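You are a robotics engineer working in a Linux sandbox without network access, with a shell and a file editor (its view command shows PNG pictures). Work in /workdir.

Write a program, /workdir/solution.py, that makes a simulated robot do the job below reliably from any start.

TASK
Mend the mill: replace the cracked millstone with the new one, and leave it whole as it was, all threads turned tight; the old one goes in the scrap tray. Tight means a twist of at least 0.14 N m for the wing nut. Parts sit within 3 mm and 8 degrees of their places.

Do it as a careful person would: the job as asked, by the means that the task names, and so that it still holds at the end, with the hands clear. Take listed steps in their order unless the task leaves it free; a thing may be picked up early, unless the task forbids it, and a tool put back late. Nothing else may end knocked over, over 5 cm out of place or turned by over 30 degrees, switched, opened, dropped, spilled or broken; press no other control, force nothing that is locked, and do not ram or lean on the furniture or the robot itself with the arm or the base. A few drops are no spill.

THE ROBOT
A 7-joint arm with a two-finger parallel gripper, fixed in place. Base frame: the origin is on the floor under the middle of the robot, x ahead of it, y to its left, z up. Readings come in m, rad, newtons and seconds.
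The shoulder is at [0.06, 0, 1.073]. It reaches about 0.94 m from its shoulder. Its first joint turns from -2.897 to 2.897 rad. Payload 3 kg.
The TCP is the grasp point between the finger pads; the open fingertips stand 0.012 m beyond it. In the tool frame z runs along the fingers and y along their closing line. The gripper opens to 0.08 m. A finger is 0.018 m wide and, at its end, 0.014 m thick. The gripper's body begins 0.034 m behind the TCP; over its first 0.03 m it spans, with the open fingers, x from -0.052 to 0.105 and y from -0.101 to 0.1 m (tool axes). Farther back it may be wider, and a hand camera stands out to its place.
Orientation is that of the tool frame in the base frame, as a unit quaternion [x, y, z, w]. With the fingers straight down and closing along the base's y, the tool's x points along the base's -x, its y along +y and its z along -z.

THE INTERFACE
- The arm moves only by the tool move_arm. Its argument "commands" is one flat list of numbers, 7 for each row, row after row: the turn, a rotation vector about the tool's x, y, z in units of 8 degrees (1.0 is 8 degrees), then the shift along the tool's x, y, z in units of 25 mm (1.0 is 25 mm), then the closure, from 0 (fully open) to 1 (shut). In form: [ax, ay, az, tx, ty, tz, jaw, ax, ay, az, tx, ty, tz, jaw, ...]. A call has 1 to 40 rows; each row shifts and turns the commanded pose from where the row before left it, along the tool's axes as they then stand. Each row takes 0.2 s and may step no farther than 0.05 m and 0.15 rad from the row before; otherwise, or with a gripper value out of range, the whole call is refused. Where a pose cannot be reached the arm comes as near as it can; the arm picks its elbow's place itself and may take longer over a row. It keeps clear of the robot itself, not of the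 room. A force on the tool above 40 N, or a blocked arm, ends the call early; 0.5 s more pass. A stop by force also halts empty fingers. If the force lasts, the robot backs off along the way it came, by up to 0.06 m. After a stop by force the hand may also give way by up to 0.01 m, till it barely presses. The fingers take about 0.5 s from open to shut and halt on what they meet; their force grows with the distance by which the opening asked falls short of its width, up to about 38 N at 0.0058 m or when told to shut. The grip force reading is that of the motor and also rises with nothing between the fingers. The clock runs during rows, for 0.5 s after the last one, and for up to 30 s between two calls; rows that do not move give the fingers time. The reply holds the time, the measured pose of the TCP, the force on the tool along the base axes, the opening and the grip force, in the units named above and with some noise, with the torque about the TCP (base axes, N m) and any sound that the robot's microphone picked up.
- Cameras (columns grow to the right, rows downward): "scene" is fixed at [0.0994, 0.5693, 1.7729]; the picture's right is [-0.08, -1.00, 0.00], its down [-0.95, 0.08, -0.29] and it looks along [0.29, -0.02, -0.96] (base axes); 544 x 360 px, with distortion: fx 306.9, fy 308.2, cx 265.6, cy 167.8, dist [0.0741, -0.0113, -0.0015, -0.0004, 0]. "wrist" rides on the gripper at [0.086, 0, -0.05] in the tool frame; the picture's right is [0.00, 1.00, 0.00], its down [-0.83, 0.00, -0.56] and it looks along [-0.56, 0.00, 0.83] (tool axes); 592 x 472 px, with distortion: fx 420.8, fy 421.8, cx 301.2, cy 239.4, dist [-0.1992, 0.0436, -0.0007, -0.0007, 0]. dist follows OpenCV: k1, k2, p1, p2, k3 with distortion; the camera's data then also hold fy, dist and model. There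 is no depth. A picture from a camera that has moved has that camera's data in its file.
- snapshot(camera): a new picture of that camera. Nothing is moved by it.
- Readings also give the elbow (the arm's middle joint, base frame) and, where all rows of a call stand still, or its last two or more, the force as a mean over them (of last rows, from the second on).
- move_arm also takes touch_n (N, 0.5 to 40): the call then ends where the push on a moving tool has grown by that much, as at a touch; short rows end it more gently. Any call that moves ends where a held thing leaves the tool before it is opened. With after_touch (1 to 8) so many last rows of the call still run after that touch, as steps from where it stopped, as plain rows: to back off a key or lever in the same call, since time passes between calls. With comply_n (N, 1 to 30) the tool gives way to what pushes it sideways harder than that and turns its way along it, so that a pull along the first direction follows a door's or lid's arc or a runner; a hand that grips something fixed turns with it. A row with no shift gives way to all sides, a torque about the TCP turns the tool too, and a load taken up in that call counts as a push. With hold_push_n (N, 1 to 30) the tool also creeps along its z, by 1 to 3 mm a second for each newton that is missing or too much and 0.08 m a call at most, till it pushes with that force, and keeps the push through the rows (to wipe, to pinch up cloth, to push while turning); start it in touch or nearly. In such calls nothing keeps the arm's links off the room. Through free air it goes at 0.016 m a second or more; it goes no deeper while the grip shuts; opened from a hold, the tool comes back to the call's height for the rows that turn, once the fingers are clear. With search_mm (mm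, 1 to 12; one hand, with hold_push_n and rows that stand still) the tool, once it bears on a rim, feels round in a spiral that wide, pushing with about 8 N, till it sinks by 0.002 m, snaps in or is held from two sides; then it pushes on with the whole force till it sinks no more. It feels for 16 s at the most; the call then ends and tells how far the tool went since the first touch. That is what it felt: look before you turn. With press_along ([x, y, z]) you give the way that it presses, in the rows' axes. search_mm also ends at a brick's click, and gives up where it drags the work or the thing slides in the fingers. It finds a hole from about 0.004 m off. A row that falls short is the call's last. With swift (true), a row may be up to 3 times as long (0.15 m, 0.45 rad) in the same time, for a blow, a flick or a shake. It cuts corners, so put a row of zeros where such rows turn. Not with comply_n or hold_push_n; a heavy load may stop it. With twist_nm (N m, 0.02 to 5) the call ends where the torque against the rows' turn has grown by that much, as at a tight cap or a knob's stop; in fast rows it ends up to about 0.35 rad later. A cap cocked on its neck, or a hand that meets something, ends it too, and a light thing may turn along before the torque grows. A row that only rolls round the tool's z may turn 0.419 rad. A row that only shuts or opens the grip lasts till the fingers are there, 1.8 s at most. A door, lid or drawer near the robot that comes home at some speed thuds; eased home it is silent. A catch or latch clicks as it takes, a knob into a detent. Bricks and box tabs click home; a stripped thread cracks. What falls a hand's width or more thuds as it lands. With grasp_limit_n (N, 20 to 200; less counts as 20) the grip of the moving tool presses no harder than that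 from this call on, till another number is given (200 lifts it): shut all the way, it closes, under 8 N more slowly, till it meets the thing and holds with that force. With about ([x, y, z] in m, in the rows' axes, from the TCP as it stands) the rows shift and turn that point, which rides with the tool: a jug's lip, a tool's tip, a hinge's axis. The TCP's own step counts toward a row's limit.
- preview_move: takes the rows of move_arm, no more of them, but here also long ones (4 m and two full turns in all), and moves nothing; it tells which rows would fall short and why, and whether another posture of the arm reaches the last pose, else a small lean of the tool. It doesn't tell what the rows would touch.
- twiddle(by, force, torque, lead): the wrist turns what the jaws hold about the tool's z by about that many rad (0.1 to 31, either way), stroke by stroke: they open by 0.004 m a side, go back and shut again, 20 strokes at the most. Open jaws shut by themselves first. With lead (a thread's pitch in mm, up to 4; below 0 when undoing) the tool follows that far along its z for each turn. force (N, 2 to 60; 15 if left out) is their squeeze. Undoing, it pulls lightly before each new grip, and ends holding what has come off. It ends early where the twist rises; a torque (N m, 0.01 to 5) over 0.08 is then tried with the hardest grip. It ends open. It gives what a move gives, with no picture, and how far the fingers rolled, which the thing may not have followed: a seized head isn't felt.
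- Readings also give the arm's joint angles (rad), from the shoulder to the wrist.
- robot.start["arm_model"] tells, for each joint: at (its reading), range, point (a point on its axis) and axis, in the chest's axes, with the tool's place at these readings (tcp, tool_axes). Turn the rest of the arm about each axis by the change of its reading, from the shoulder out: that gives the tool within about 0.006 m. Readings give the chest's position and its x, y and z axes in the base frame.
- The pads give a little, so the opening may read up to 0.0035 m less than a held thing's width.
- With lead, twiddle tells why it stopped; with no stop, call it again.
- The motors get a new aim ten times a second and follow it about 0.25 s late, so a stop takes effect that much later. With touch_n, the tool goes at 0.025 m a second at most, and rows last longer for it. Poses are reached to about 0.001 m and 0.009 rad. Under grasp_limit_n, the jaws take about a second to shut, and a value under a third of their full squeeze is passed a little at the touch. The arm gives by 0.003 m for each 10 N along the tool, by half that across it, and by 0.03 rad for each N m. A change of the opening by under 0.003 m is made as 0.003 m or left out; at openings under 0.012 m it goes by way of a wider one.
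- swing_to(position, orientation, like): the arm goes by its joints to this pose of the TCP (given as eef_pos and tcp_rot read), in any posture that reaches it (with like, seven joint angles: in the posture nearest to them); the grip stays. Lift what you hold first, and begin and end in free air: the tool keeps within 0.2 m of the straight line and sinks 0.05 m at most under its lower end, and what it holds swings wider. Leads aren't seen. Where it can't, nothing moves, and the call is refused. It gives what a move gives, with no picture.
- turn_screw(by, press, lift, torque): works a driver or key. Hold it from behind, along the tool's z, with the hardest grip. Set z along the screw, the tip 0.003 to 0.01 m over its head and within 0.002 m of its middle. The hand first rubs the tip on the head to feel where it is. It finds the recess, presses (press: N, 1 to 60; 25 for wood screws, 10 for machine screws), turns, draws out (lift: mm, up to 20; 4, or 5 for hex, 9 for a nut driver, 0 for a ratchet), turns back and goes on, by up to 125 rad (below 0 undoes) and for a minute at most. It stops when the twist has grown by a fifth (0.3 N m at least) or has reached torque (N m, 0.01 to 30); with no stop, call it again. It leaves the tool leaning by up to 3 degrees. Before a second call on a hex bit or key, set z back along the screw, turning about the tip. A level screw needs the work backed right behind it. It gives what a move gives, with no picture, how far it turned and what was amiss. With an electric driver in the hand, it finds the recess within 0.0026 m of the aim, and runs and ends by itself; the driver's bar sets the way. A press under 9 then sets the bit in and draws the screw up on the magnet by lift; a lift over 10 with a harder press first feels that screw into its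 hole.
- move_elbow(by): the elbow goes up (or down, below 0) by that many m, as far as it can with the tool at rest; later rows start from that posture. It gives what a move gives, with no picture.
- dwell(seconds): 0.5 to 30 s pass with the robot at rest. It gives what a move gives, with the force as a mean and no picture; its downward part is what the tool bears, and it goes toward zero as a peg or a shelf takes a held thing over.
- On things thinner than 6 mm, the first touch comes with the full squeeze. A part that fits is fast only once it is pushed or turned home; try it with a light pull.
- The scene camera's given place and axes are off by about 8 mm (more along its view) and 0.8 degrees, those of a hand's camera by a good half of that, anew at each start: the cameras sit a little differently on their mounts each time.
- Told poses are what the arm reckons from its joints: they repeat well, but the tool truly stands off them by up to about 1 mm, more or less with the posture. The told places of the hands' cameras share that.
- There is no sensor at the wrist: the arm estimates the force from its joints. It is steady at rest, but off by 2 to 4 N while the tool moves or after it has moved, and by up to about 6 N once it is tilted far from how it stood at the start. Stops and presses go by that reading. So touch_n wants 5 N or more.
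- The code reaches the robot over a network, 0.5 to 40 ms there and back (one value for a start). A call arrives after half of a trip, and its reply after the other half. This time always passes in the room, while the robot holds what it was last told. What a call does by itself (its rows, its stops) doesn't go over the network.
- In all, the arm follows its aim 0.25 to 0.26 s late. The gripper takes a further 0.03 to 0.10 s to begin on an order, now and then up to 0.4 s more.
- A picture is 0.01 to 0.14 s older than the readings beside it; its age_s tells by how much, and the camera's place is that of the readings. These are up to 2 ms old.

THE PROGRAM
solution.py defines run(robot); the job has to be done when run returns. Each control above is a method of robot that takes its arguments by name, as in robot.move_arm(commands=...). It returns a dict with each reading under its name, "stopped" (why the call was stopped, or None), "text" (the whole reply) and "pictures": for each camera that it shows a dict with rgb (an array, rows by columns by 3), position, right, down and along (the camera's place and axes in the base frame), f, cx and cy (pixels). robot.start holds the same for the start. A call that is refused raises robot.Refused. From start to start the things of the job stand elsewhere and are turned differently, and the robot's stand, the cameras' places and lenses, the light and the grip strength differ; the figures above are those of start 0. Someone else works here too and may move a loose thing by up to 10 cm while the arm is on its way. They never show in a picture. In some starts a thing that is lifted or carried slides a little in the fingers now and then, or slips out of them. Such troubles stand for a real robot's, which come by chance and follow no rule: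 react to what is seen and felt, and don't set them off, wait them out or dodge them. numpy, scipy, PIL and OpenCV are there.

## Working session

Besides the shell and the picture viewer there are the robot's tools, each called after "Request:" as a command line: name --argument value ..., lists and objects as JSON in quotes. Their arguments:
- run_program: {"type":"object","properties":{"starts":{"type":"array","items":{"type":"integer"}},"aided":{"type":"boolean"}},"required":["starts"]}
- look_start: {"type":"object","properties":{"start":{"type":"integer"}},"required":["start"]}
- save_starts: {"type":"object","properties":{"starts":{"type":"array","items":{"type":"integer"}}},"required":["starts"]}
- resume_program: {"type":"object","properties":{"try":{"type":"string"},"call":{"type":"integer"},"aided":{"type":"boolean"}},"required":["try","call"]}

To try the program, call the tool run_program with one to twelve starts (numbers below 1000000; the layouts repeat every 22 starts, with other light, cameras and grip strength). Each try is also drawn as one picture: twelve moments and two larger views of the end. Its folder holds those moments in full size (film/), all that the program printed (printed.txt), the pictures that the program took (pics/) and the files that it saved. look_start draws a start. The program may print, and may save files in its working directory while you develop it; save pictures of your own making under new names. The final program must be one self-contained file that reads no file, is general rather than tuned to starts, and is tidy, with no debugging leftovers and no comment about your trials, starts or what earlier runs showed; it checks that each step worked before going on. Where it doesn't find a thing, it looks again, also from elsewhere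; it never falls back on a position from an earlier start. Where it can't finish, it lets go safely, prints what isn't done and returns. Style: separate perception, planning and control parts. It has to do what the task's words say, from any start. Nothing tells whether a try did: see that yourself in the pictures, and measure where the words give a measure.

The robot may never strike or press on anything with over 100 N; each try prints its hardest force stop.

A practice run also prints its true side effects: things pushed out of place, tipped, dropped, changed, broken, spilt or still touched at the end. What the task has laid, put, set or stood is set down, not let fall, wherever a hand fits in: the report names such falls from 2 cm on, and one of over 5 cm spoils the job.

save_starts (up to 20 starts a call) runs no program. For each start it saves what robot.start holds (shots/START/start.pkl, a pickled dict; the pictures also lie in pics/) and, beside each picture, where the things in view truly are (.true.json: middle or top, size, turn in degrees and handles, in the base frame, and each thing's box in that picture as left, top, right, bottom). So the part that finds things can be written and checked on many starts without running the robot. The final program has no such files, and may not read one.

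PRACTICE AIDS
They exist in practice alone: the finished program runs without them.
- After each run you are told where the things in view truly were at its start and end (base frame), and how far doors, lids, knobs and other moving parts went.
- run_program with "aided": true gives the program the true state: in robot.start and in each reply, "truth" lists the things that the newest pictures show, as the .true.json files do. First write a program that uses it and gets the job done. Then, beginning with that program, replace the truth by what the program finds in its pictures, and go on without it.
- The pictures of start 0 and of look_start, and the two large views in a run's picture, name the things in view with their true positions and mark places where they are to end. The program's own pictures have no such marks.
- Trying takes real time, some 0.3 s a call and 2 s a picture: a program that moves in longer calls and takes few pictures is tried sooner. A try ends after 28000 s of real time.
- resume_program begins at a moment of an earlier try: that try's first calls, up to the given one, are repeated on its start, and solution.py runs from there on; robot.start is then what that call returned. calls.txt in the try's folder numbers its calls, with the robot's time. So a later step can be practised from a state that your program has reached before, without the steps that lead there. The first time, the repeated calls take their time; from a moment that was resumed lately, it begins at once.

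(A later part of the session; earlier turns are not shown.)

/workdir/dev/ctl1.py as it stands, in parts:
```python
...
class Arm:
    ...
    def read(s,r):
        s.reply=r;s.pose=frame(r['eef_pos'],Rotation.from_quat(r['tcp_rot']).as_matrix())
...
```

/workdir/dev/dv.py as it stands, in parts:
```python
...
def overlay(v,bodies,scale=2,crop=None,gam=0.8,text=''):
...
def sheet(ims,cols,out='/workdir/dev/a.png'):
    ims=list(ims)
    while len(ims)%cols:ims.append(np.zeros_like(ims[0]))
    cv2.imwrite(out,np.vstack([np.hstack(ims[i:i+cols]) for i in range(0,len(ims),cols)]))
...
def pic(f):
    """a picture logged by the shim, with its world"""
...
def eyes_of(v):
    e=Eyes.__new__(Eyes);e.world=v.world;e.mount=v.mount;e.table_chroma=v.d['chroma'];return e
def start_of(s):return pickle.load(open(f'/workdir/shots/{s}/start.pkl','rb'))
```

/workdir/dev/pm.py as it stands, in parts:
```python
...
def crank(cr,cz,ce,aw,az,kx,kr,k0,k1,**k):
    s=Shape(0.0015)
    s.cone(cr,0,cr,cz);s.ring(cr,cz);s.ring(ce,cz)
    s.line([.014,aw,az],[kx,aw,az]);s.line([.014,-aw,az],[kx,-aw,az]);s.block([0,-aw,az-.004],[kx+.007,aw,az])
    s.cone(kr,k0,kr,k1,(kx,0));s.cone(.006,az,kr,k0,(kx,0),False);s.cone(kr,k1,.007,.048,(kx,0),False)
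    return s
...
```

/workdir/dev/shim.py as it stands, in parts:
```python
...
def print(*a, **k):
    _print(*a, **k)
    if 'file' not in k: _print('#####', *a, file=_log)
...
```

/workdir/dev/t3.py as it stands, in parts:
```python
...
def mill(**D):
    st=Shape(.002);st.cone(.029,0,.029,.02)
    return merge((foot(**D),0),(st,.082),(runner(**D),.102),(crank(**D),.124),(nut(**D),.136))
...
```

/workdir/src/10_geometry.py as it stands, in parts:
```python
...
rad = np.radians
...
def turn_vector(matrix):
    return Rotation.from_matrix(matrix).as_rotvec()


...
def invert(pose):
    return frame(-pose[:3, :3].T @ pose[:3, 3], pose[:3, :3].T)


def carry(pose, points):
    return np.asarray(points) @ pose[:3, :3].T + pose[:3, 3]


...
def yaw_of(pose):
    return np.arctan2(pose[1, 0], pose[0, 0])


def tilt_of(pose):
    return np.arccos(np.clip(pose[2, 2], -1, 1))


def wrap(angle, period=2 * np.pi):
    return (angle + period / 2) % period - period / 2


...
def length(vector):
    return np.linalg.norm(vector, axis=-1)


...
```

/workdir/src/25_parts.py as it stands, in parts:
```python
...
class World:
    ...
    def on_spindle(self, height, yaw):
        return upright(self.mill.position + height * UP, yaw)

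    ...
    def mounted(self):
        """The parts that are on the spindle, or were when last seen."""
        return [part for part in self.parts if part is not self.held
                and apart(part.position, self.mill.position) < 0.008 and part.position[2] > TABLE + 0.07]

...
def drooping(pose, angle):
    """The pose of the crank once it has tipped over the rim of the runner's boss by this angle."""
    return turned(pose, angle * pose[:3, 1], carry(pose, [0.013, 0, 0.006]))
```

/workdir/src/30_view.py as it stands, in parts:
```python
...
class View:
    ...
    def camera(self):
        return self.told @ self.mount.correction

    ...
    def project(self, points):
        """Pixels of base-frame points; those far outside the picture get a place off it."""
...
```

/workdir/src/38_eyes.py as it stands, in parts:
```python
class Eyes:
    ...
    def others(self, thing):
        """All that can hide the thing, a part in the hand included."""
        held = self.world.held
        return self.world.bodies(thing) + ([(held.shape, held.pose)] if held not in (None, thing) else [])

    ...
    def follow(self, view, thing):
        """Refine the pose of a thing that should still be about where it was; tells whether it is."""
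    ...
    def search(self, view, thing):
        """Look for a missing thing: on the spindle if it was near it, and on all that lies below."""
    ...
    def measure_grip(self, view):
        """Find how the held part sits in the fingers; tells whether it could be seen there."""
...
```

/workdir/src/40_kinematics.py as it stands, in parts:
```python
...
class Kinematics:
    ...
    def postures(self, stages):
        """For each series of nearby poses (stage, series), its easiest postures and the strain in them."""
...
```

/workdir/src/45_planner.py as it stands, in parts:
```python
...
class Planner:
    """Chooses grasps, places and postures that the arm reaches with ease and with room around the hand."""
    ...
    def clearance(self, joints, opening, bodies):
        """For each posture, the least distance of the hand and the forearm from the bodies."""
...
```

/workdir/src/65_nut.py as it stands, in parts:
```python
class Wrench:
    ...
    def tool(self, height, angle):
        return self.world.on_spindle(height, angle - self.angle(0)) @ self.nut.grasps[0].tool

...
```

Request:
run_program --starts '[5]' --aided true

```text
start 5: the program ran to its end; ended at 87 s after 72 calls; force stops 0; side effects: none; picture: runs/028_start5/film.png
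truly, at the start (base frame, m): seed mill foot middle [0.741, 0.37, 0.815], turned -78.0 degrees; new millstone middle [0.555, 0.643, 0.75], turned 118.0 degrees; runner stone middle [0.741, 0.37, 0.856], turned -78.0 degrees; mill crank middle [0.75, 0.329, 0.887], turned -78.0 degrees; wing nut middle [0.741, 0.37, 0.888], turned -78.0 degrees; cracked millstone middle [0.741, 0.37, 0.832], turned -78.0 degrees; scrap tray top [0.67, 0.16, 0.744], turned -90.0 degrees; scrap tray middle [0.67, 0.16, 0.752], turned -90.0 degrees
truly, at the end (base frame, m): seed mill foot middle [0.741, 0.37, 0.815], turned -78.0 degrees; new millstone middle [0.555, 0.643, 0.75], turned 118.0 degrees; runner stone middle [0.741, 0.37, 0.856], turned -78.0 degrees; mill crank middle [0.75, 0.329, 0.887], turned -78.0 degrees; wing nut middle [0.741, 0.37, 0.888], turned -78.0 degrees; cracked millstone middle [0.741, 0.37, 0.832], turned -78.0 degrees; scrap tray top [0.67, 0.16, 0.744], turned -90.0 degrees; scrap tray middle [0.67, 0.16, 0.752], turned -90.0 degrees
3, 0.1, -0.2] [-1.56, 1.25, -0.91] [ 0.1 -0.5  0.5] None
[0, 0, 5] 0.00 {'touch_n': 10} [0.0, 0.2, 0.0] [-1.25, -1.56, -0.91] [ 0.3 -1.  -0.3] None
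[0, 0, -5] 0.00 {'touch_n': 10} [0.2, 0.2, 0.2] [-1.56, 1.25, -0.91] [ 0.1 -0.5  0. ] None
[0, 0, 5] 0.00 {'touch_n': 10} [0.0, 0.1, -0.2] [-1.56, 1.25, -0.91] [-0.1 -0.4 -0.8] None
[0, 0, -5] 0.00 {'touch_n': 10} [0.0, 0.3, 0.3] [-1.56, 1.25, -0.91] [-0.2 -0.8 -0.7] None
[0, 0, 5] 0.00 {'touch_n': 10} [-0.1, 0.2, 0.4] [-1.25, -1.56, -0.91] [ 0.1 -1.4 -0.9] None
[0.5, 0, 0] 0.00 {} [-0.6, 0.2, 0.2] [-1.56, 1.25, -0.91] [ 0.2 -1.3 -0.9] None
[0.5, 0, 0] 0.00 {} [0.3, -0.3, -0.2] [-1.56, 1.25, -0.91] [-0.4 -0.7 -1.9] None
[0.5, 0, 0] 0.00 {} [-0.2, -0.2, -0.1] [-1.56, 1.25, -0.91] [-0.6 -0.5 -1.8] None
[0, 0.5, 0] 0.00 {} [-0.2, -0.7, -0.1] [-1.56, 1.25, -0.91] [-0.4 -0.7 -1.8] None
[0, 0.5, 0] 0.00 {} [0.2, 0.2, 0.2] [-1.56, 1.25, -0.91] [-0.3 -0.5 -1.2] None
[0, 0.5, 0] 0.00 {} [0.2, -0.3, 0.3] [-1.56, 1.25, -0.91] [-0.2 -0.6 -1.1] None
[-1.5, -1.5, 0] 0.00 {} [-0.3, 0.2, 0.2] [-1.25, -1.56, -0.91] [-0.1 -1.1 -0.5] None
[0, 0, 0] 0.00 {} [-0.3, 0.3, 0.1] [-1.56, 1.25, -0.91] [ 0.  -1.1 -0.5] None
[0, 0, 0] -3.00 {} [0.1, 0.0, -0.9] [2.83, 0.12, -33.8] [-0.3 -0.8  0.1] None
[0, 0, 0] 0.00 {} [0.0, -0.1, -0.2] [0.0, 0.0, -33.8] [-0.4 -1.   0. ] None
[0, 0, 0] 3.00 {} [0.2, -0.4, 0.0] [0.93, 4.37, -39.34] [-0.2 -0.3 -0.9] None
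[0, 0, 0] 0.00 {} [0.3, -0.3, 0.0] [0.93, 4.37, -33.71] [ 0.2 -0.1 -1.3] None
[0, 0, 0] -3.00 {} [0.0, -0.7, 0.0] [4.18, 1.59, -33.8] [ 1.5 -0.3 -0.9] None
[0, 0, 0] 0.00 {} [-0.1, -0.2, -0.5] [0.0, 0.0, -33.8] [ 0.8  0.2 -0.5] None
[0, 0, 0] 0.38 {} [0.2, 0.0, 0.1] [-5.18, 3.62, -30.67] [-0.4 -0.8  0.8] None
[0, 0, 0] 0.38 {} [0.6, 0.4, 0.2] [-0.87, 1.8, -35.35] [ 0.6 -0.1 -1. ] None
[0, 0, 0] 0.38 {} [-0.6, -0.6, -0.1] [-0.52, 1.93, -34.81] [ 0.3 -0.4 -0.7] None
[0, 0, 0] 0.38 {} [-0.1, -0.7, -0.3] [-0.15, 1.99, -36.58] [ 0.3  0.5 -0.8] None
[0, 0, 0] 0.38 {} [-0.3, -0.6, -0.4] [-1.54, 4.2, -36.31] [ 0.2 -1.2 -0.2] None
[0, 0, 0] 0.38 {} [0.1, -0.5, -0.2] [-1.32, 2.5, -31.0] [-0.2 -0.2 -1.5] None
[0, 0, 0] 0.38 {} [0.1, -0.3, -0.1] [-2.6, 3.64, -33.72] [ 0.8 -0.9 -0.9] None
[0, 0, 0] 0.38 {} [0.1, 0.0, 0.0] [-0.32, 2.81, -36.52] [ 0.1  0.5 -1. ] None
[0, 0, 100] 0.00 {} [0.2, -0.5, 0.3] [1.25, 1.56, -29.35] [-0.4 -0.5 -1.4] None
[-100, 0, 0] 0.00 {} [-0.2, 2.6, -0.1] [0.32, -2.81, -29.35] [ 0.4 -0.8 -1.4] None
[100, 0, 0] 0.00 {} [0.3, 0.2, -0.5] [0.93, 4.38, -29.35] [-0.6 -0.4 -2.1] None
```

```bash
cd /workdir; head -60 runs/028_start5/printed.txt | cut -c1-400
```

```text
time_s: 3.1
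eef_pos: [0.74, 0.3702, 1.0]
tcp_rot: [-0.412, 0.911, 0.0, -0.002]
wrist_force: [0.7, 0.1, 0.1]
moment: [0.06, 0.04, -0.02]
finger_gap: 0.0799
finger_force: 0.1
joint angles: [0.499, 0.866, -0.002, 0.935, 0.002, 1.346, -0.349]
elbow: [0.318, 0.1409, 1.2148]
chest position: [-0.0002, 0.0001, 1.0731]
chest axes: [[1.0, 0.0002, 0.0], [-0.0002, 1.0, 0.0], [0.0, 0.0, 1.0]]
swing [0.0, 0.2, 0.0] [-1.64, 3.65, 2.07] [0.7 0.1 0.1] None
[0, 0, 0] 0.00 {} [0.3, 0.3, 0.0] [-1.64, 3.65, -0.58] [ 0.6  0.  -0.3] None
time_s: 3.8
eef_pos: [0.7403, 0.3703, 1.0]
tcp_rot: [-0.411, 0.912, 0.0, -0.002]
wrist_force: [0.6, 0.0, -0.3]
mean force: [0.63, 0.06, -0.23]
moment: [0.1, -0.02, 0.02]
finger_gap: 0.0799
finger_force: 0.1
joint angles: [0.499, 0.867, -0.002, 0.932, 0.002, 1.346, -0.349]
elbow: [0.319, 0.1411, 1.2139]
joints allow a turn about the tool's z of: [2.618, -3.491]
chest position: [-0.0002, 0.0001, 1.0731]
chest axes: [[1.0, 0.0, 0.0], [0.0, 1.0, 0.0], [0.0, 0.0, 1.0]]
[0, 0, 0] 0.00 {} [0.3, 0.3, 0.1] [-1.64, 3.65, -0.58] [ 0.6  0.1 -0.4] None
[0, 0, -60] 0.00 {} [-0.1, 0.0, 0.5] [0.82, -1.82, -0.58] [ 0.6 -1.2 -0.8] None
[0, 0, 0] 0.00 {} [-0.3, 0.1, 0.2] [0.0, 0.0, -0.58] [ 0.5 -1.4 -0.9] None
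[0, 0, -5] 0.00 {'touch_n': 10} [0.1, 0.1, -0.2] [0.82, -1.82, -0.58] [ 0.8 -0.1  0. ] None
[0, 0, 5] 0.00 {'touch_n': 10} [0.0, 0.1, -0.1] [0.82, -1.82, -0.58] [ 0.  -1.1 -0.4] None
[0, 0, -5] 0.00 {'touch_n': 10} [0.2, 0.1, -0.2] [0.0, 0.0, -0.58] [-0.6 -0.9  0. ] None
[0, 0, 5] 0.00 {'touch_n': 10} [0.0, 0.0, -0.1] [0.82, -1.82, -0.58] [-0.3 -1.  -0.5] None
[0, 0, -5] 0.00 {'touch_n': 10} [0.2, 0.1, 0.0] [0.0, 0.0, -0.58] [-0.1 -0.6  0.3] None
[0, 0, 5] 0.00 {'touch_n': 10} [0.0, -0.3, 0.1] [0.82, -1.82, -0.58] [ 0.   0.1 -0.1] None
[0.5, 0, 0] 0.00 {} [-0.5, -0.3, -0.1] [0.0, 0.0, -0.58] [0.3 0.3 0.1] None
[0.5, 0, 0] 0.00 {} [-0.1, 0.1, -0.4] [0.0, 0.0, -0.58] [-0.1 -0.1  0.2] None
[0.5, 0, 0] 0.00 {} [0.0, -0.6, -0.1] [0.82, -1.82, -0.58] [-0.1 -0.2 -0.3] None
[0, 0.5, 0] 0.00 {} [0.4, 0.3, -0.3] [0.0, 0.0, -0.58] [ 0.  -0.3 -0.5] None
[0, 0.5, 0] 0.00 {} [0.4, -0.3, 0.1] [0.82, -1.82, -0.58] [ 0.  -0.3 -0.5] None
[0, 0.5, 0] 0.00 {} [-0.1, 0.1, 0.1] [0.82, -1.82, -0.58] [ 0.5 -0.8 -0.3] None
[-1.5, -1.5, 0] 0.00 {} [0.1, -0.1, 0.1] [0.82, -1.82, -0.58] [ 0.4 -0.7 -0.5] None
[0, 0, 0] 0.00 {} [0.0, 0.0, -0.1] [0.0, 0.0, -0.58] [ 0.5 -0.7 -0.3] None
[0, 0, 0] -3.00 {} [-0.3, -0.1, -0.1] [-1.88, -0.69, 7.3] [ 0.6 -0.1 -0.5] None
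[0, 0, 0] 0.00 {} [-0.2, -0.1, 0.2] [-1.88, -0.69, 2.86] [ 0.6 -0.2 -0.4] None
[0, 0, 0] 3.00 {} [0.3, 0.0, 0.7] [4.47, -0.18, -2.4] [ 0.   0.3 -0.3] None
[0, 0, 0] 0.00 {} [0.4, -0.4, 0.3] [1.82, 0.82, 2.07] [-0.2 -0.3 -0.6] None
[0, 0, 0] -3.00 {} [-0.2, -0.2, -0.5] [-0.69, 1.88, 5.43] [-1.4 -0.7 -0.2] None
[0, 0, 0] 0.00 {} [-0.2, -0.2, -0.6] [-0.69, 1.88, 0.98] [-1.3 -0.8 -0.2] None
[0, 0, 0] 0.38 {} [-0.4, -0.2, -0.4] [-0.66, 3.94, -3.45] [-0.1 -1.8 -1. ] None
[0, 0, 0] 0.38 {} [-0.3, -0.4, -0.4] [2.13, 5.95, -3.78] [-0.7 -0.1 -1.6] None
[0, 0, 0] 0.38 {} [0.1, -1.0, 0.5] [-1.54, 2.37, 2.05] [ 0.2 -0.1 -0.7] None
[0, 0, 0] 0.38 {} [-0.2, 0.1, 0.5] [1.55, 3.69, -0.6] [-0.1 -0.6 -0.5] None
[0, 0, 0] 0.38 {} [0.0, 0.0, 0.4] [3.87, 2.23, -0.14] [-0.1 -0.7 -1.4] None
[0, 0, 0] 0.38 {} [0.1, -0.4, -0.2] [-4.22, -1.47, 1.7] [ 0.4 -1.2 -0.6] None
[0, 0, 0] 0.38 {} [0.0, -0.1, 0.1] [-1.15, 1.64, 0.22] [-1.1 -0.3  0.2] None
[0, 0, 0] 0.38 {} [0.0, -0.1, 0.1] [-0.82, 1.82, 2.07] [-0.1 -0.6  0.3] None
[0, 0, 100] 0.00 {} [0.0, -0.3, -0.7] [-0.82, 1.82, 2.07] [ 0.  -0.5 -0.8] None
[-100, 0, 0] 0.00 {} [0.1, -0.2, 0.1] [-1.82, -0.82, 2.07] [ 0.2 -1.4 -0.4] None
[100, 0, 0] 0.00 {} [-0.3, 0.2, 1.0] [1.0, 2.64, 3.89] [0.1 0.3 0.5] None
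```

```bash
cd /workdir; ls runs/027_start4 runs/027_start4/film | head -60; cat > dev/v2.py <<'E'
exec(open('/workdir/dev/dv.py').read())
v=pic('/workdir/runs/027_start4/013.pkl');w=v.world;P=Planner(start_of(4),w)
print(w.leaflet.pose[:3,3],np.degrees(yaw_of(w.leaflet.pose)),w.leaflet.seen,w.mill.pose[:3,3],np.degrees(yaw_of(w.mill.pose)))
work=w.crank.pose@w.crank.grasps[0].tool;print(work)
post,c=P.arm.postures([[s(work)] for s in (overhead,above,np.array)]);print(post[:,0],c)
for j in post:print(P.clearance(j,0.036,[(w.leaflet.shape,w.leaflet.pose)]))
E
OMP_NUM_THREADS=1 python dev/v2.py
```

```text
runs/027_start4:
000.pkl
001.pkl
002.pkl
003.pkl
004.pkl
005.pkl
006.pkl
007.pkl
008.pkl
009.pkl
010.pkl
011.pkl
012.pkl
013.pkl
calls.txt
film
film.png
log.txt
pics
printed.txt
solution.py

runs/027_start4/film:
00_0s.png
01_23s.png
02_49s.png
03_66s.png
04_82s.png
05_98s.png
06_126s.png
07_149s.png
08_177s.png
09_209s.png
10_261s.png
11_304s.png
[0.75 0.63 0.74] -40.00000000000002 True [0.4538 0.6963 0.7395] -26.370152068506975
[[-0.8723  0.4399 -0.2133  0.4968]
 [ 0.4312  0.8979  0.0887  0.6751]
 [ 0.2305 -0.0146 -0.973   0.8704]
 [ 0.      0.      0.      1.    ]]
[[ 1.4965  1.3734 -1.6     0.9327  1.6241  1.8441  1.0487]
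 [ 1.1127  1.4868 -1.6     0.2974  1.7974  1.7368  1.3013]
 [ 1.1275  1.5684 -1.6     0.32    1.8181  1.6584  1.2768]] [inf]
[0.04]
[0.04]
[0.04]
```

View /workdir/runs/027_start4/film.png

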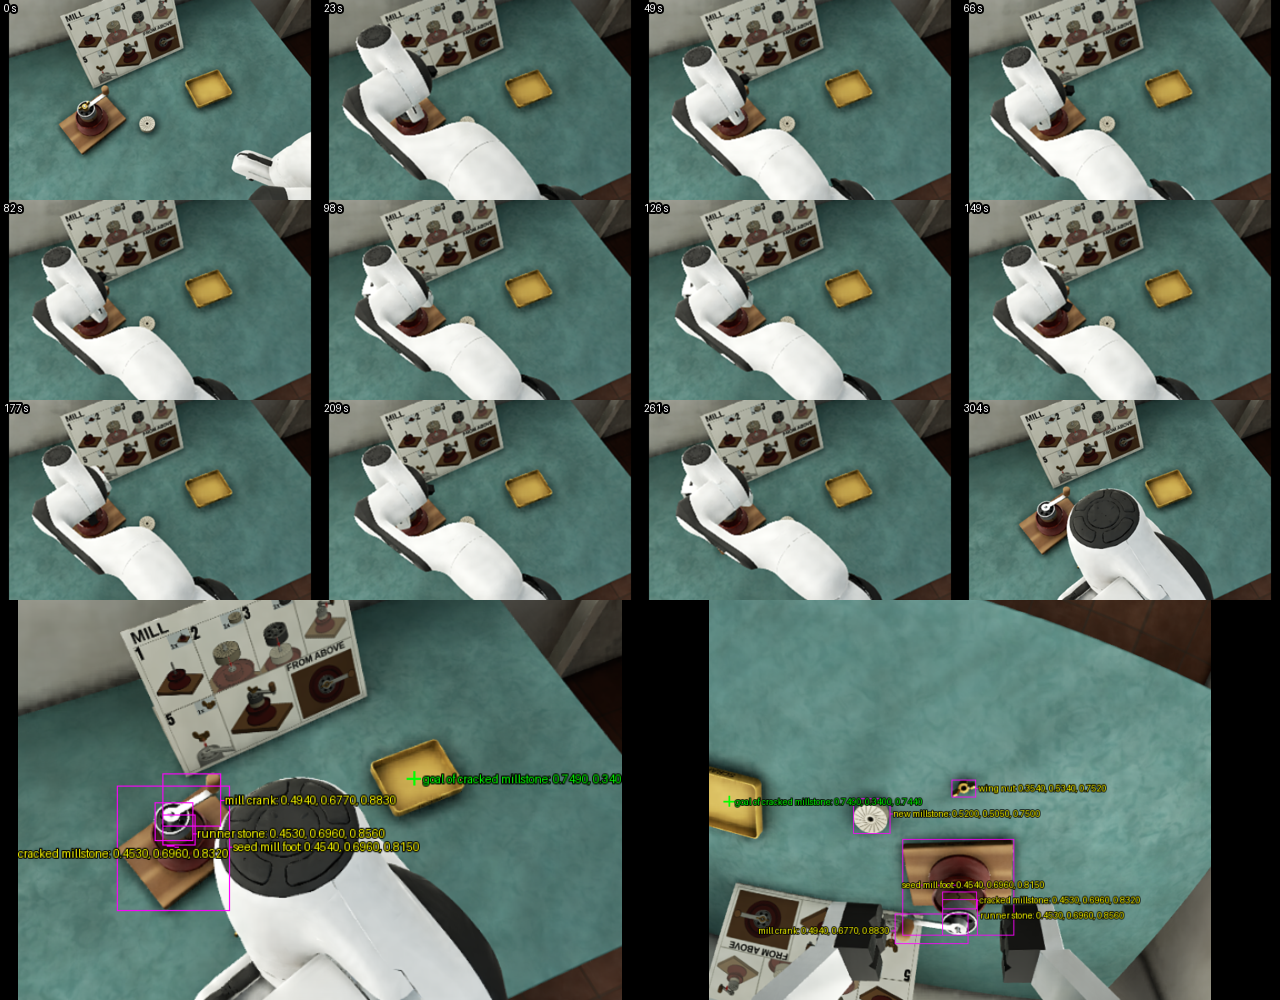

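```bash
cd /workdir; cat > dev/v3.py <<'E'
exec(open('/workdir/dev/dv.py').read())
ims=[]
for f in ('027_start1/018','027_start5/012','027_start2/041'):
    v=pic('/workdir/runs/'+f+'.pkl');w=v.world;e=eyes_of(v);th=w.crank
    t=[x for x in v.d['truth'] if x['name']=='mill crank'][0];print(t, np.degrees(yaw_of(th.pose)),th.position)
    if w.held: th.pose=v.tool@w.grip;g=th.pose
    else:
        g=drooping(w.on_spindle(th.seat,rad(t['yaw'])),rad(t['tilt']))
    s=fit(v,th.shape,g,[.002]*3+[.04,.04,.1],e.others(th));print(s.quality,s.pose[:3,3],np.degrees([yaw_of(s.pose),tilt_of(s.pose)]))
    ims.append(overlay(v,[(th.shape,g)]+[(v.fingers,v.tool)][:0],scale=1.1))
    ims.append(overlay(v,[(th.shape,s.pose)],scale=1.1))
sheet(ims[::2]+ims[1::2],3)
E
OMP_NUM_THREADS=1 python dev/v3.py
```

```text
{'name': 'mill crank', 'centre': [0.606, 0.507, 0.883], 'size': [0.111, 0.029, 0.048], 'yaw': -66.0, 'tilt': 11, 'foot_top_z': [0.849, 0.918]} -69.67023902731565 [0.586  0.5486 0.8646]
0.8300488031257677 [0.5853 0.5497 0.8679] [-66.162   12.7891]
{'name': 'mill crank', 'centre': [0.753, 0.327, 0.883], 'size': [0.111, 0.029, 0.048], 'yaw': -75.0, 'tilt': 12, 'foot_top_z': [0.848, 0.918]} -77.87866330251639 [0.7424 0.3695 0.8645]
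0.7721022429805636 [0.7421 0.3707 0.8671] [-75.0964  13.1889]
{'name': 'mill crank', 'centre': [0.73, -0.061, 0.891], 'size': [0.111, 0.029, 0.048], 'yaw': -23.0, 'tilt': 4, 'foot_top_z': [0.864, 0.919]} -22.451737100606522 [ 0.6903 -0.0444  0.9155]
0.3749808344259419 [ 0.6906 -0.0444  0.8667] [-22.0945   0.0877]
```

View /workdir/dev/a.png

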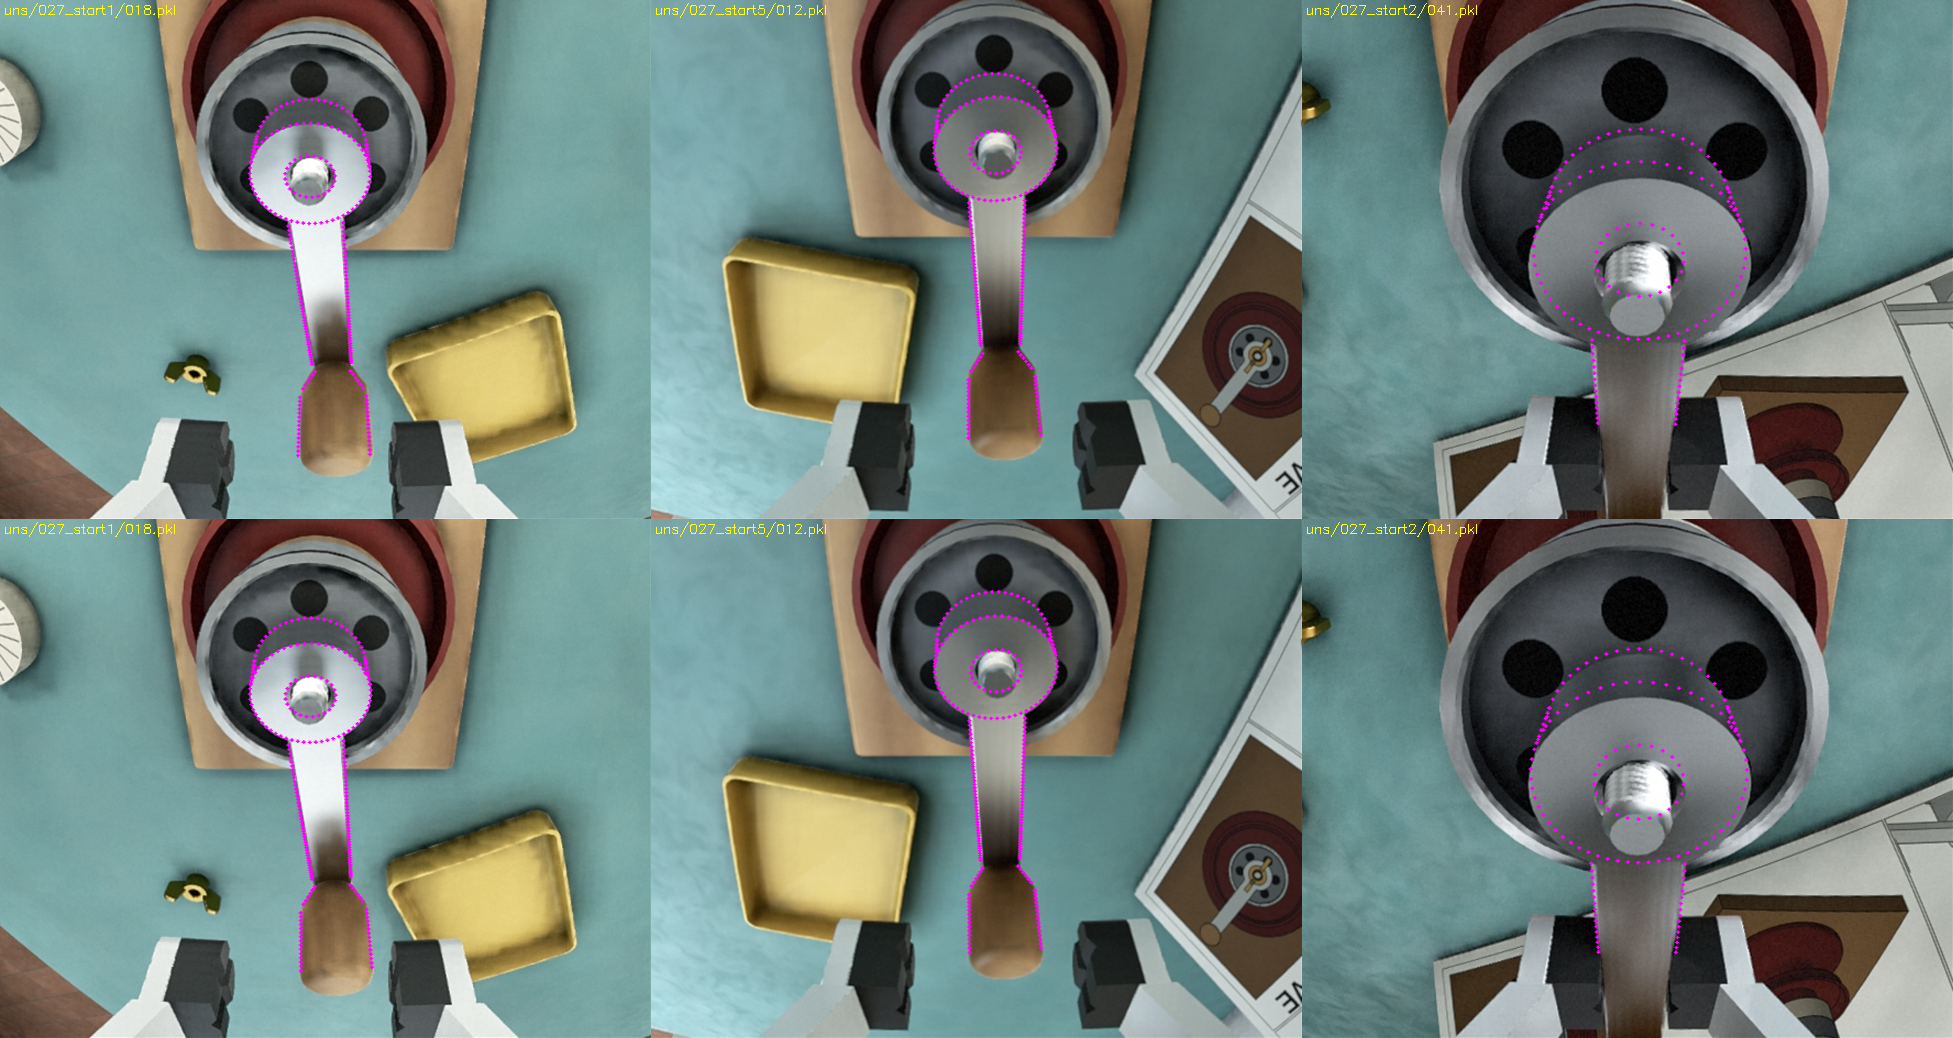

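```bash
cd /workdir; cat > dev/v4.py <<'E'
exec(open('/workdir/dev/dv.py').read())
ims=[]
for f in ('027_start2/047','027_start5/036','027_start2/042'):
    v=pic('/workdir/runs/'+f+'.pkl');im=overlay(v,[],scale=1.1)
    for c,_ in v.fingers.solids:
        p=carry(v.tool,c);p=(p[:,None]+(p-p[:,None])*np.linspace(0,.5,6)[:,None,None,None]).reshape(-1,3);p=p[(p-v.eye)@v.camera[:3,2]>0.01]
        cv2.polylines(im,[cv2.convexHull((v.project(p)*1.1).astype(np.int32))],True,(255,0,255),1)
    ims.append(im[300:])
    for px in ([[136,417],[78,470]] if '047' in f else []):
        import numpy as np
        m=np.array([[v.focal[0],0,v.centre[0]],[0,v.focal[1],v.centre[1]],[0,0,1]]);fl=cv2.undistortPoints(np.array(px,float).reshape(-1,1,2),m,v.lens)[0,0]
        T=invert(v.tool)@v.camera;ray=T[:3,:3]@[*fl,1]
        for x in (0.009,0.011,0.0):print(px,x,T[:3,3]+ray*(x-T[0,3])/ray[0],v.d['gap']/2)
sheet(ims,1)
E
OMP_NUM_THREADS=1 python dev/v4.py; ls runs/*/000.pkl
```

```text
[136, 417] 0.009 [ 0.009  -0.0324 -0.0044] 0.01805
[136, 417] 0.011 [ 0.011  -0.0315 -0.0056] 0.01805
[136, 417] 0.0 [ 0.     -0.0363  0.001 ] 0.01805
[78, 470] 0.009 [ 0.009  -0.0403 -0.0167] 0.01805
[78, 470] 0.011 [ 0.011  -0.0392 -0.0176] 0.01805
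[78, 470] 0.0 [ 0.     -0.0453 -0.0128] 0.01805
runs/020_start0/000.pkl
runs/020_start9/000.pkl
runs/022_start0/000.pkl
runs/022_start1/000.pkl
runs/022_start2/000.pkl
runs/022_start3/000.pkl
runs/026_start0/000.pkl
runs/027_start1/000.pkl
runs/027_start2/000.pkl
runs/027_start3/000.pkl
runs/027_start4/000.pkl
runs/027_start5/000.pkl
runs/027_start6/000.pkl
```

View /workdir/dev/a.png

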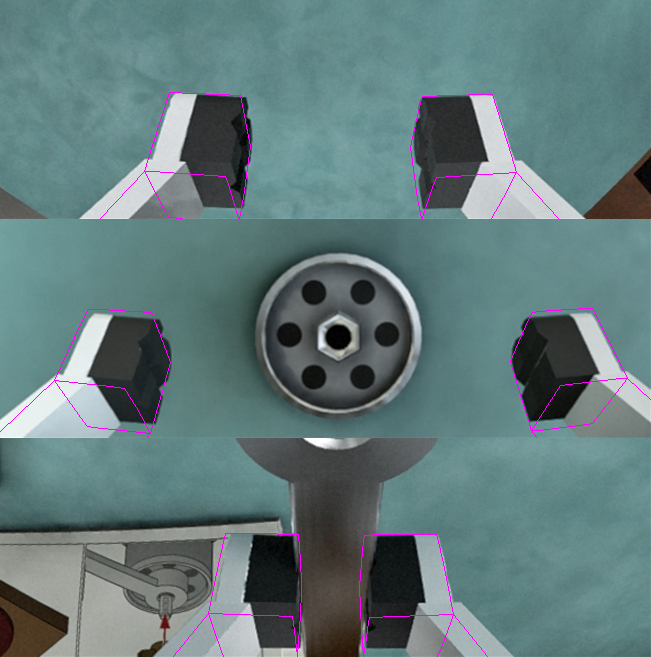

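```bash
cd /workdir; cat > dev/reg.py <<'E'
# replay all logged looks with the current perception; usage: reg.py [filter] [runs...]
exec(open('/workdir/dev/dv.py').read())
import re,multiprocessing as mp,inspect
N={'mill':'seed mill foot','new stone':'new millstone','cracked stone':'cracked millstone','runner':'runner stone','crank':'mill crank','wing nut':'wing nut','scrap tray':'scrap tray'}
M={'mill':[0,0,.075],'new stone':[0,0,.01],'cracked stone':[0,0,.01],'runner':[0,0,.014],'crank':[.0415,0,.024],'wing nut':[0,0,.0122],'scrap tray':[0,0,.004]}
def cases(runs):
    out=[]
    for r in runs:
        n=None;seen=[];going=False
        for l in open(r+'/log.txt'):
            if l.startswith('=====') and 'find the mill' not in l:going=True
            m=re.match(r'c\d+ pic (\d+)',l)
            if m:n=m.group(1);seen=[]
            m=re.match(r'\s+SEE (.*?) q([\d.]+)',l)
            if m and going and m.group(1) not in seen:seen.append(m.group(1));out.append((r,n,m.group(1),float(m.group(2))))
    return out
def nominal(th,grip):
    g=min(th.grasps,key=lambda g:length(turn_vector((g.tool@grip)[:3,:3])))
    return g if length(turn_vector((g.tool@grip)[:3,:3]))<0.6 else g._replace(tool=invert(grip))
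def one(c):
    r,n,name,q0=c
    v=pic(f'{r}/{n}.pkl');w=v.world;e=eyes_of(v);th=[t for t in (w.mill,w.tray,*w.parts) if t.name==name][0]
    if not v.d['truth']:return None
    res=[];acc=e.accept
    def accept(t,s):
        if t is th:res.append(s)
        return acc(t,s)
    e.accept=accept
    if w.held:w.held.pose=v.tool@w.grip
    t0=time.process_time()
    if th is w.held:
        kind='grip';e.measure_grip(v,*([nominal(th,w.grip)] if 'grasp' in inspect.signature(e.measure_grip).parameters else []))
    elif th.seen and not getattr(th,'fallen',False):kind='on' if th in w.mounted() else 'follow';e.follow(v,th)
    else:kind='search';e.search(v,th)
    dt=time.process_time()-t0;s=res[-1];x=[x for x in v.d['truth'] if x['name']==N[name]]
    if not x:return (c,kind,s.quality,np.full(3,9.),0,0,dt)
    x=x[0];return (c,kind,s.quality,carry(s.pose,M[name])-x.get('centre',x.get('top')),np.degrees(wrap(yaw_of(s.pose)-rad(x['yaw']),th.symmetry)),np.degrees(tilt_of(s.pose))-(x.get('tilt') or 0),dt)
if __name__=='__main__':
    flt=sys.argv[1] if len(sys.argv)>1 else ''
    runs=sys.argv[2:] or sorted(os.path.dirname(f) for f in glob.glob('/workdir/runs/*/000.pkl'))
    cs=[c for c in cases(runs) if flt in c[2]]
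    R=[r for r in mp.Pool(2).map(one,cs,1) if r]
    G=collections.defaultdict(list)
    for c,kind,q,err,dy,dtl,dt in R:
        bad=length(err)>0.0035 or (abs(dy)>4 and c[2]!='cracked stone') or abs(dtl)>5
        if bad or q<0.6:print(c[0][-10:],c[1],c[2],kind,'q%.2f (was %.2f)'%(q,c[3]),np.round(err*1e3,1),'yaw %.1f tilt %.1f'%(dy,dtl),'FALSE' if bad and q>=LIKELY else 'MISS' if not bad and q<LIKELY else '')
        if not bad:G[c[2],kind].append((q,length(err)*1e3,dt))
    for k,a in sorted(G.items()):a=np.array(a);print(k,len(a),'q min %.2f med %.2f; err med %.1f max %.1f; t %.1f'%(a[:,0].min(),np.median(a[:,0]),np.median(a[:,1]),a[:,1].max(),a[:,2].mean()))
E
time OMP_NUM_THREADS=1 python dev/reg.py
```

```text
020_start0 012 crank on q0.70 (was 0.70) [ 0.5 -0.3 -4.1] yaw -0.2 tilt 1.0 FALSE
020_start9 036 crank search q0.84 (was 0.82) [-1.4  0.6  4. ] yaw -0.1 tilt -3.5 FALSE
022_start3 022 scrap tray follow q0.53 (was 0.53) [-0.6  1.1 -0.2] yaw 0.1 tilt 0.2 
026_start0 013 mill follow q0.46 (was 0.46) [-1.1  0.  -0.8] yaw -70.6 tilt 0.0 
026_start0 017 mill follow q0.43 (was 0.43) [-0.6 -0.5 -0.7] yaw -44.3 tilt 0.0 
027_start1 018 crank on q0.46 (was 0.46) [8.2 7.1 0.3] yaw 16.0 tilt -0.4 
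027_start2 012 crank on q0.75 (was 0.75) [-3.2  2.  -4.2] yaw 0.4 tilt -8.5 FALSE
027_start2 024 new stone follow q0.02 (was 0.02) [-29.2 -89.9   0.5] yaw 0.3 tilt 0.3 
027_start2 041 crank grip q0.62 (was 0.62) [ -2.1  -0.3 -18.3] yaw 1.0 tilt -3.3 FALSE
027_start2 042 crank grip q0.21 (was 0.21) [  1.1   2.5 -16.3] yaw 0.8 tilt -1.9 
027_start2 043 crank follow q0.50 (was 0.50) [ -3.  -10.2  -0.3] yaw -15.4 tilt 0.0 
027_start2 047 crank search q0.74 (was 0.74) [-465.    -2.8   -1.8] yaw 140.2 tilt 6.5 FALSE
027_start2 048 crank search q0.00 (was 0.00) [-465.    -2.8   -1.8] yaw 140.2 tilt 6.5 
027_start2 049 crank search q0.00 (was 0.00) [-465.    -2.8   -1.8] yaw 140.2 tilt 6.5 
027_start2 050 crank search q0.79 (was 0.79) [-168.9  -55.7   -3.1] yaw -40.8 tilt 7.9 FALSE
027_start2 051 crank search q0.00 (was 0.00) [-168.9  -55.7   -3.1] yaw -40.8 tilt 7.9 
027_start2 052 crank search q0.79 (was 0.79) [-474.7  -11.4   -2.5] yaw 140.6 tilt 7.5 FALSE
027_start2 053 crank search q0.00 (was 0.00) [-474.7  -11.4   -2.5] yaw 140.6 tilt 7.5 
027_start2 054 crank search q0.00 (was 0.00) [-474.7  -11.4   -2.5] yaw 140.6 tilt 7.5 
027_start2 055 crank search q0.78 (was 0.78) [-173.2  -64.1   -1.2] yaw -41.1 tilt 6.2 FALSE
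027_start2 056 crank search q0.00 (was 0.00) [-173.2  -64.1   -1.2] yaw -41.1 tilt 6.2 
027_start3 032 runner follow q0.03 (was 0.03) [-70.1  64.5   0. ] yaw 20.7 tilt 0.0 
027_start5 012 crank on q0.46 (was 0.46) [ 1.6 -0.7 -3.3] yaw -0.2 tilt 0.6 
027_start5 013 crank search q0.91 (was 0.91) [1.  1.2 3.5] yaw 0.3 tilt -5.6 FALSE
('cracked stone', 'follow') 9 q min 0.93 med 0.98; err med 1.1 max 2.3; t 0.1
('cracked stone', 'grip') 9 q min 0.89 med 0.98; err med 1.2 max 3.3; t 0.1
('cracked stone', 'on') 18 q min 0.83 med 0.97; err med 1.2 max 2.7; t 0.1
('crank', 'follow') 24 q min 0.70 med 0.84; err med 1.5 max 2.5; t 0.2
('crank', 'grip') 21 q min 0.82 med 0.88; err med 1.6 max 2.3; t 0.2
('crank', 'on') 24 q min 0.68 med 0.79; err med 1.8 max 2.8; t 0.4
('crank', 'search') 2 q min 0.80 med 0.85; err med 2.0 max 2.8; t 1.0
('mill', 'follow') 28 q min 0.64 med 0.86; err med 1.2 max 3.5; t 0.1
('new stone', 'follow') 14 q min 0.97 med 0.99; err med 1.0 max 2.5; t 0.2
('new stone', 'grip') 22 q min 0.96 med 0.99; err med 1.3 max 2.9; t 0.2
('new stone', 'on') 6 q min 0.98 med 0.99; err med 1.7 max 3.0; t 0.2
('new stone', 'search') 3 q min 0.98 med 0.99; err med 1.4 max 1.5; t 0.2
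('runner', 'follow') 21 q min 0.64 med 0.93; err med 1.0 max 2.2; t 0.1
('runner', 'grip') 33 q min 0.64 med 0.71; err med 1.2 max 2.5; t 0.2
('runner', 'on') 26 q min 0.66 med 0.85; err med 1.0 max 3.0; t 0.1
('runner', 'search') 1 q min 1.00 med 1.00; err med 1.6 max 1.6; t 0.2
('scrap tray', 'follow') 7 q min 0.53 med 0.84; err med 1.3 max 3.0; t 0.1
('wing nut', 'follow') 25 q min 0.71 med 0.84; err med 0.9 max 2.7; t 0.1
('wing nut', 'grip') 34 q min 0.78 med 0.86; err med 1.1 max 3.5; t 0.4
('wing nut', 'on') 57 q min 0.75 med 0.88; err med 1.2 max 3.3; t 0.4
('wing nut', 'search') 11 q min 0.69 med 0.90; err med 1.4 max 3.4; t 1.4
real	1m2.593s
user	2m0.151s
sys	0m3.312s
```

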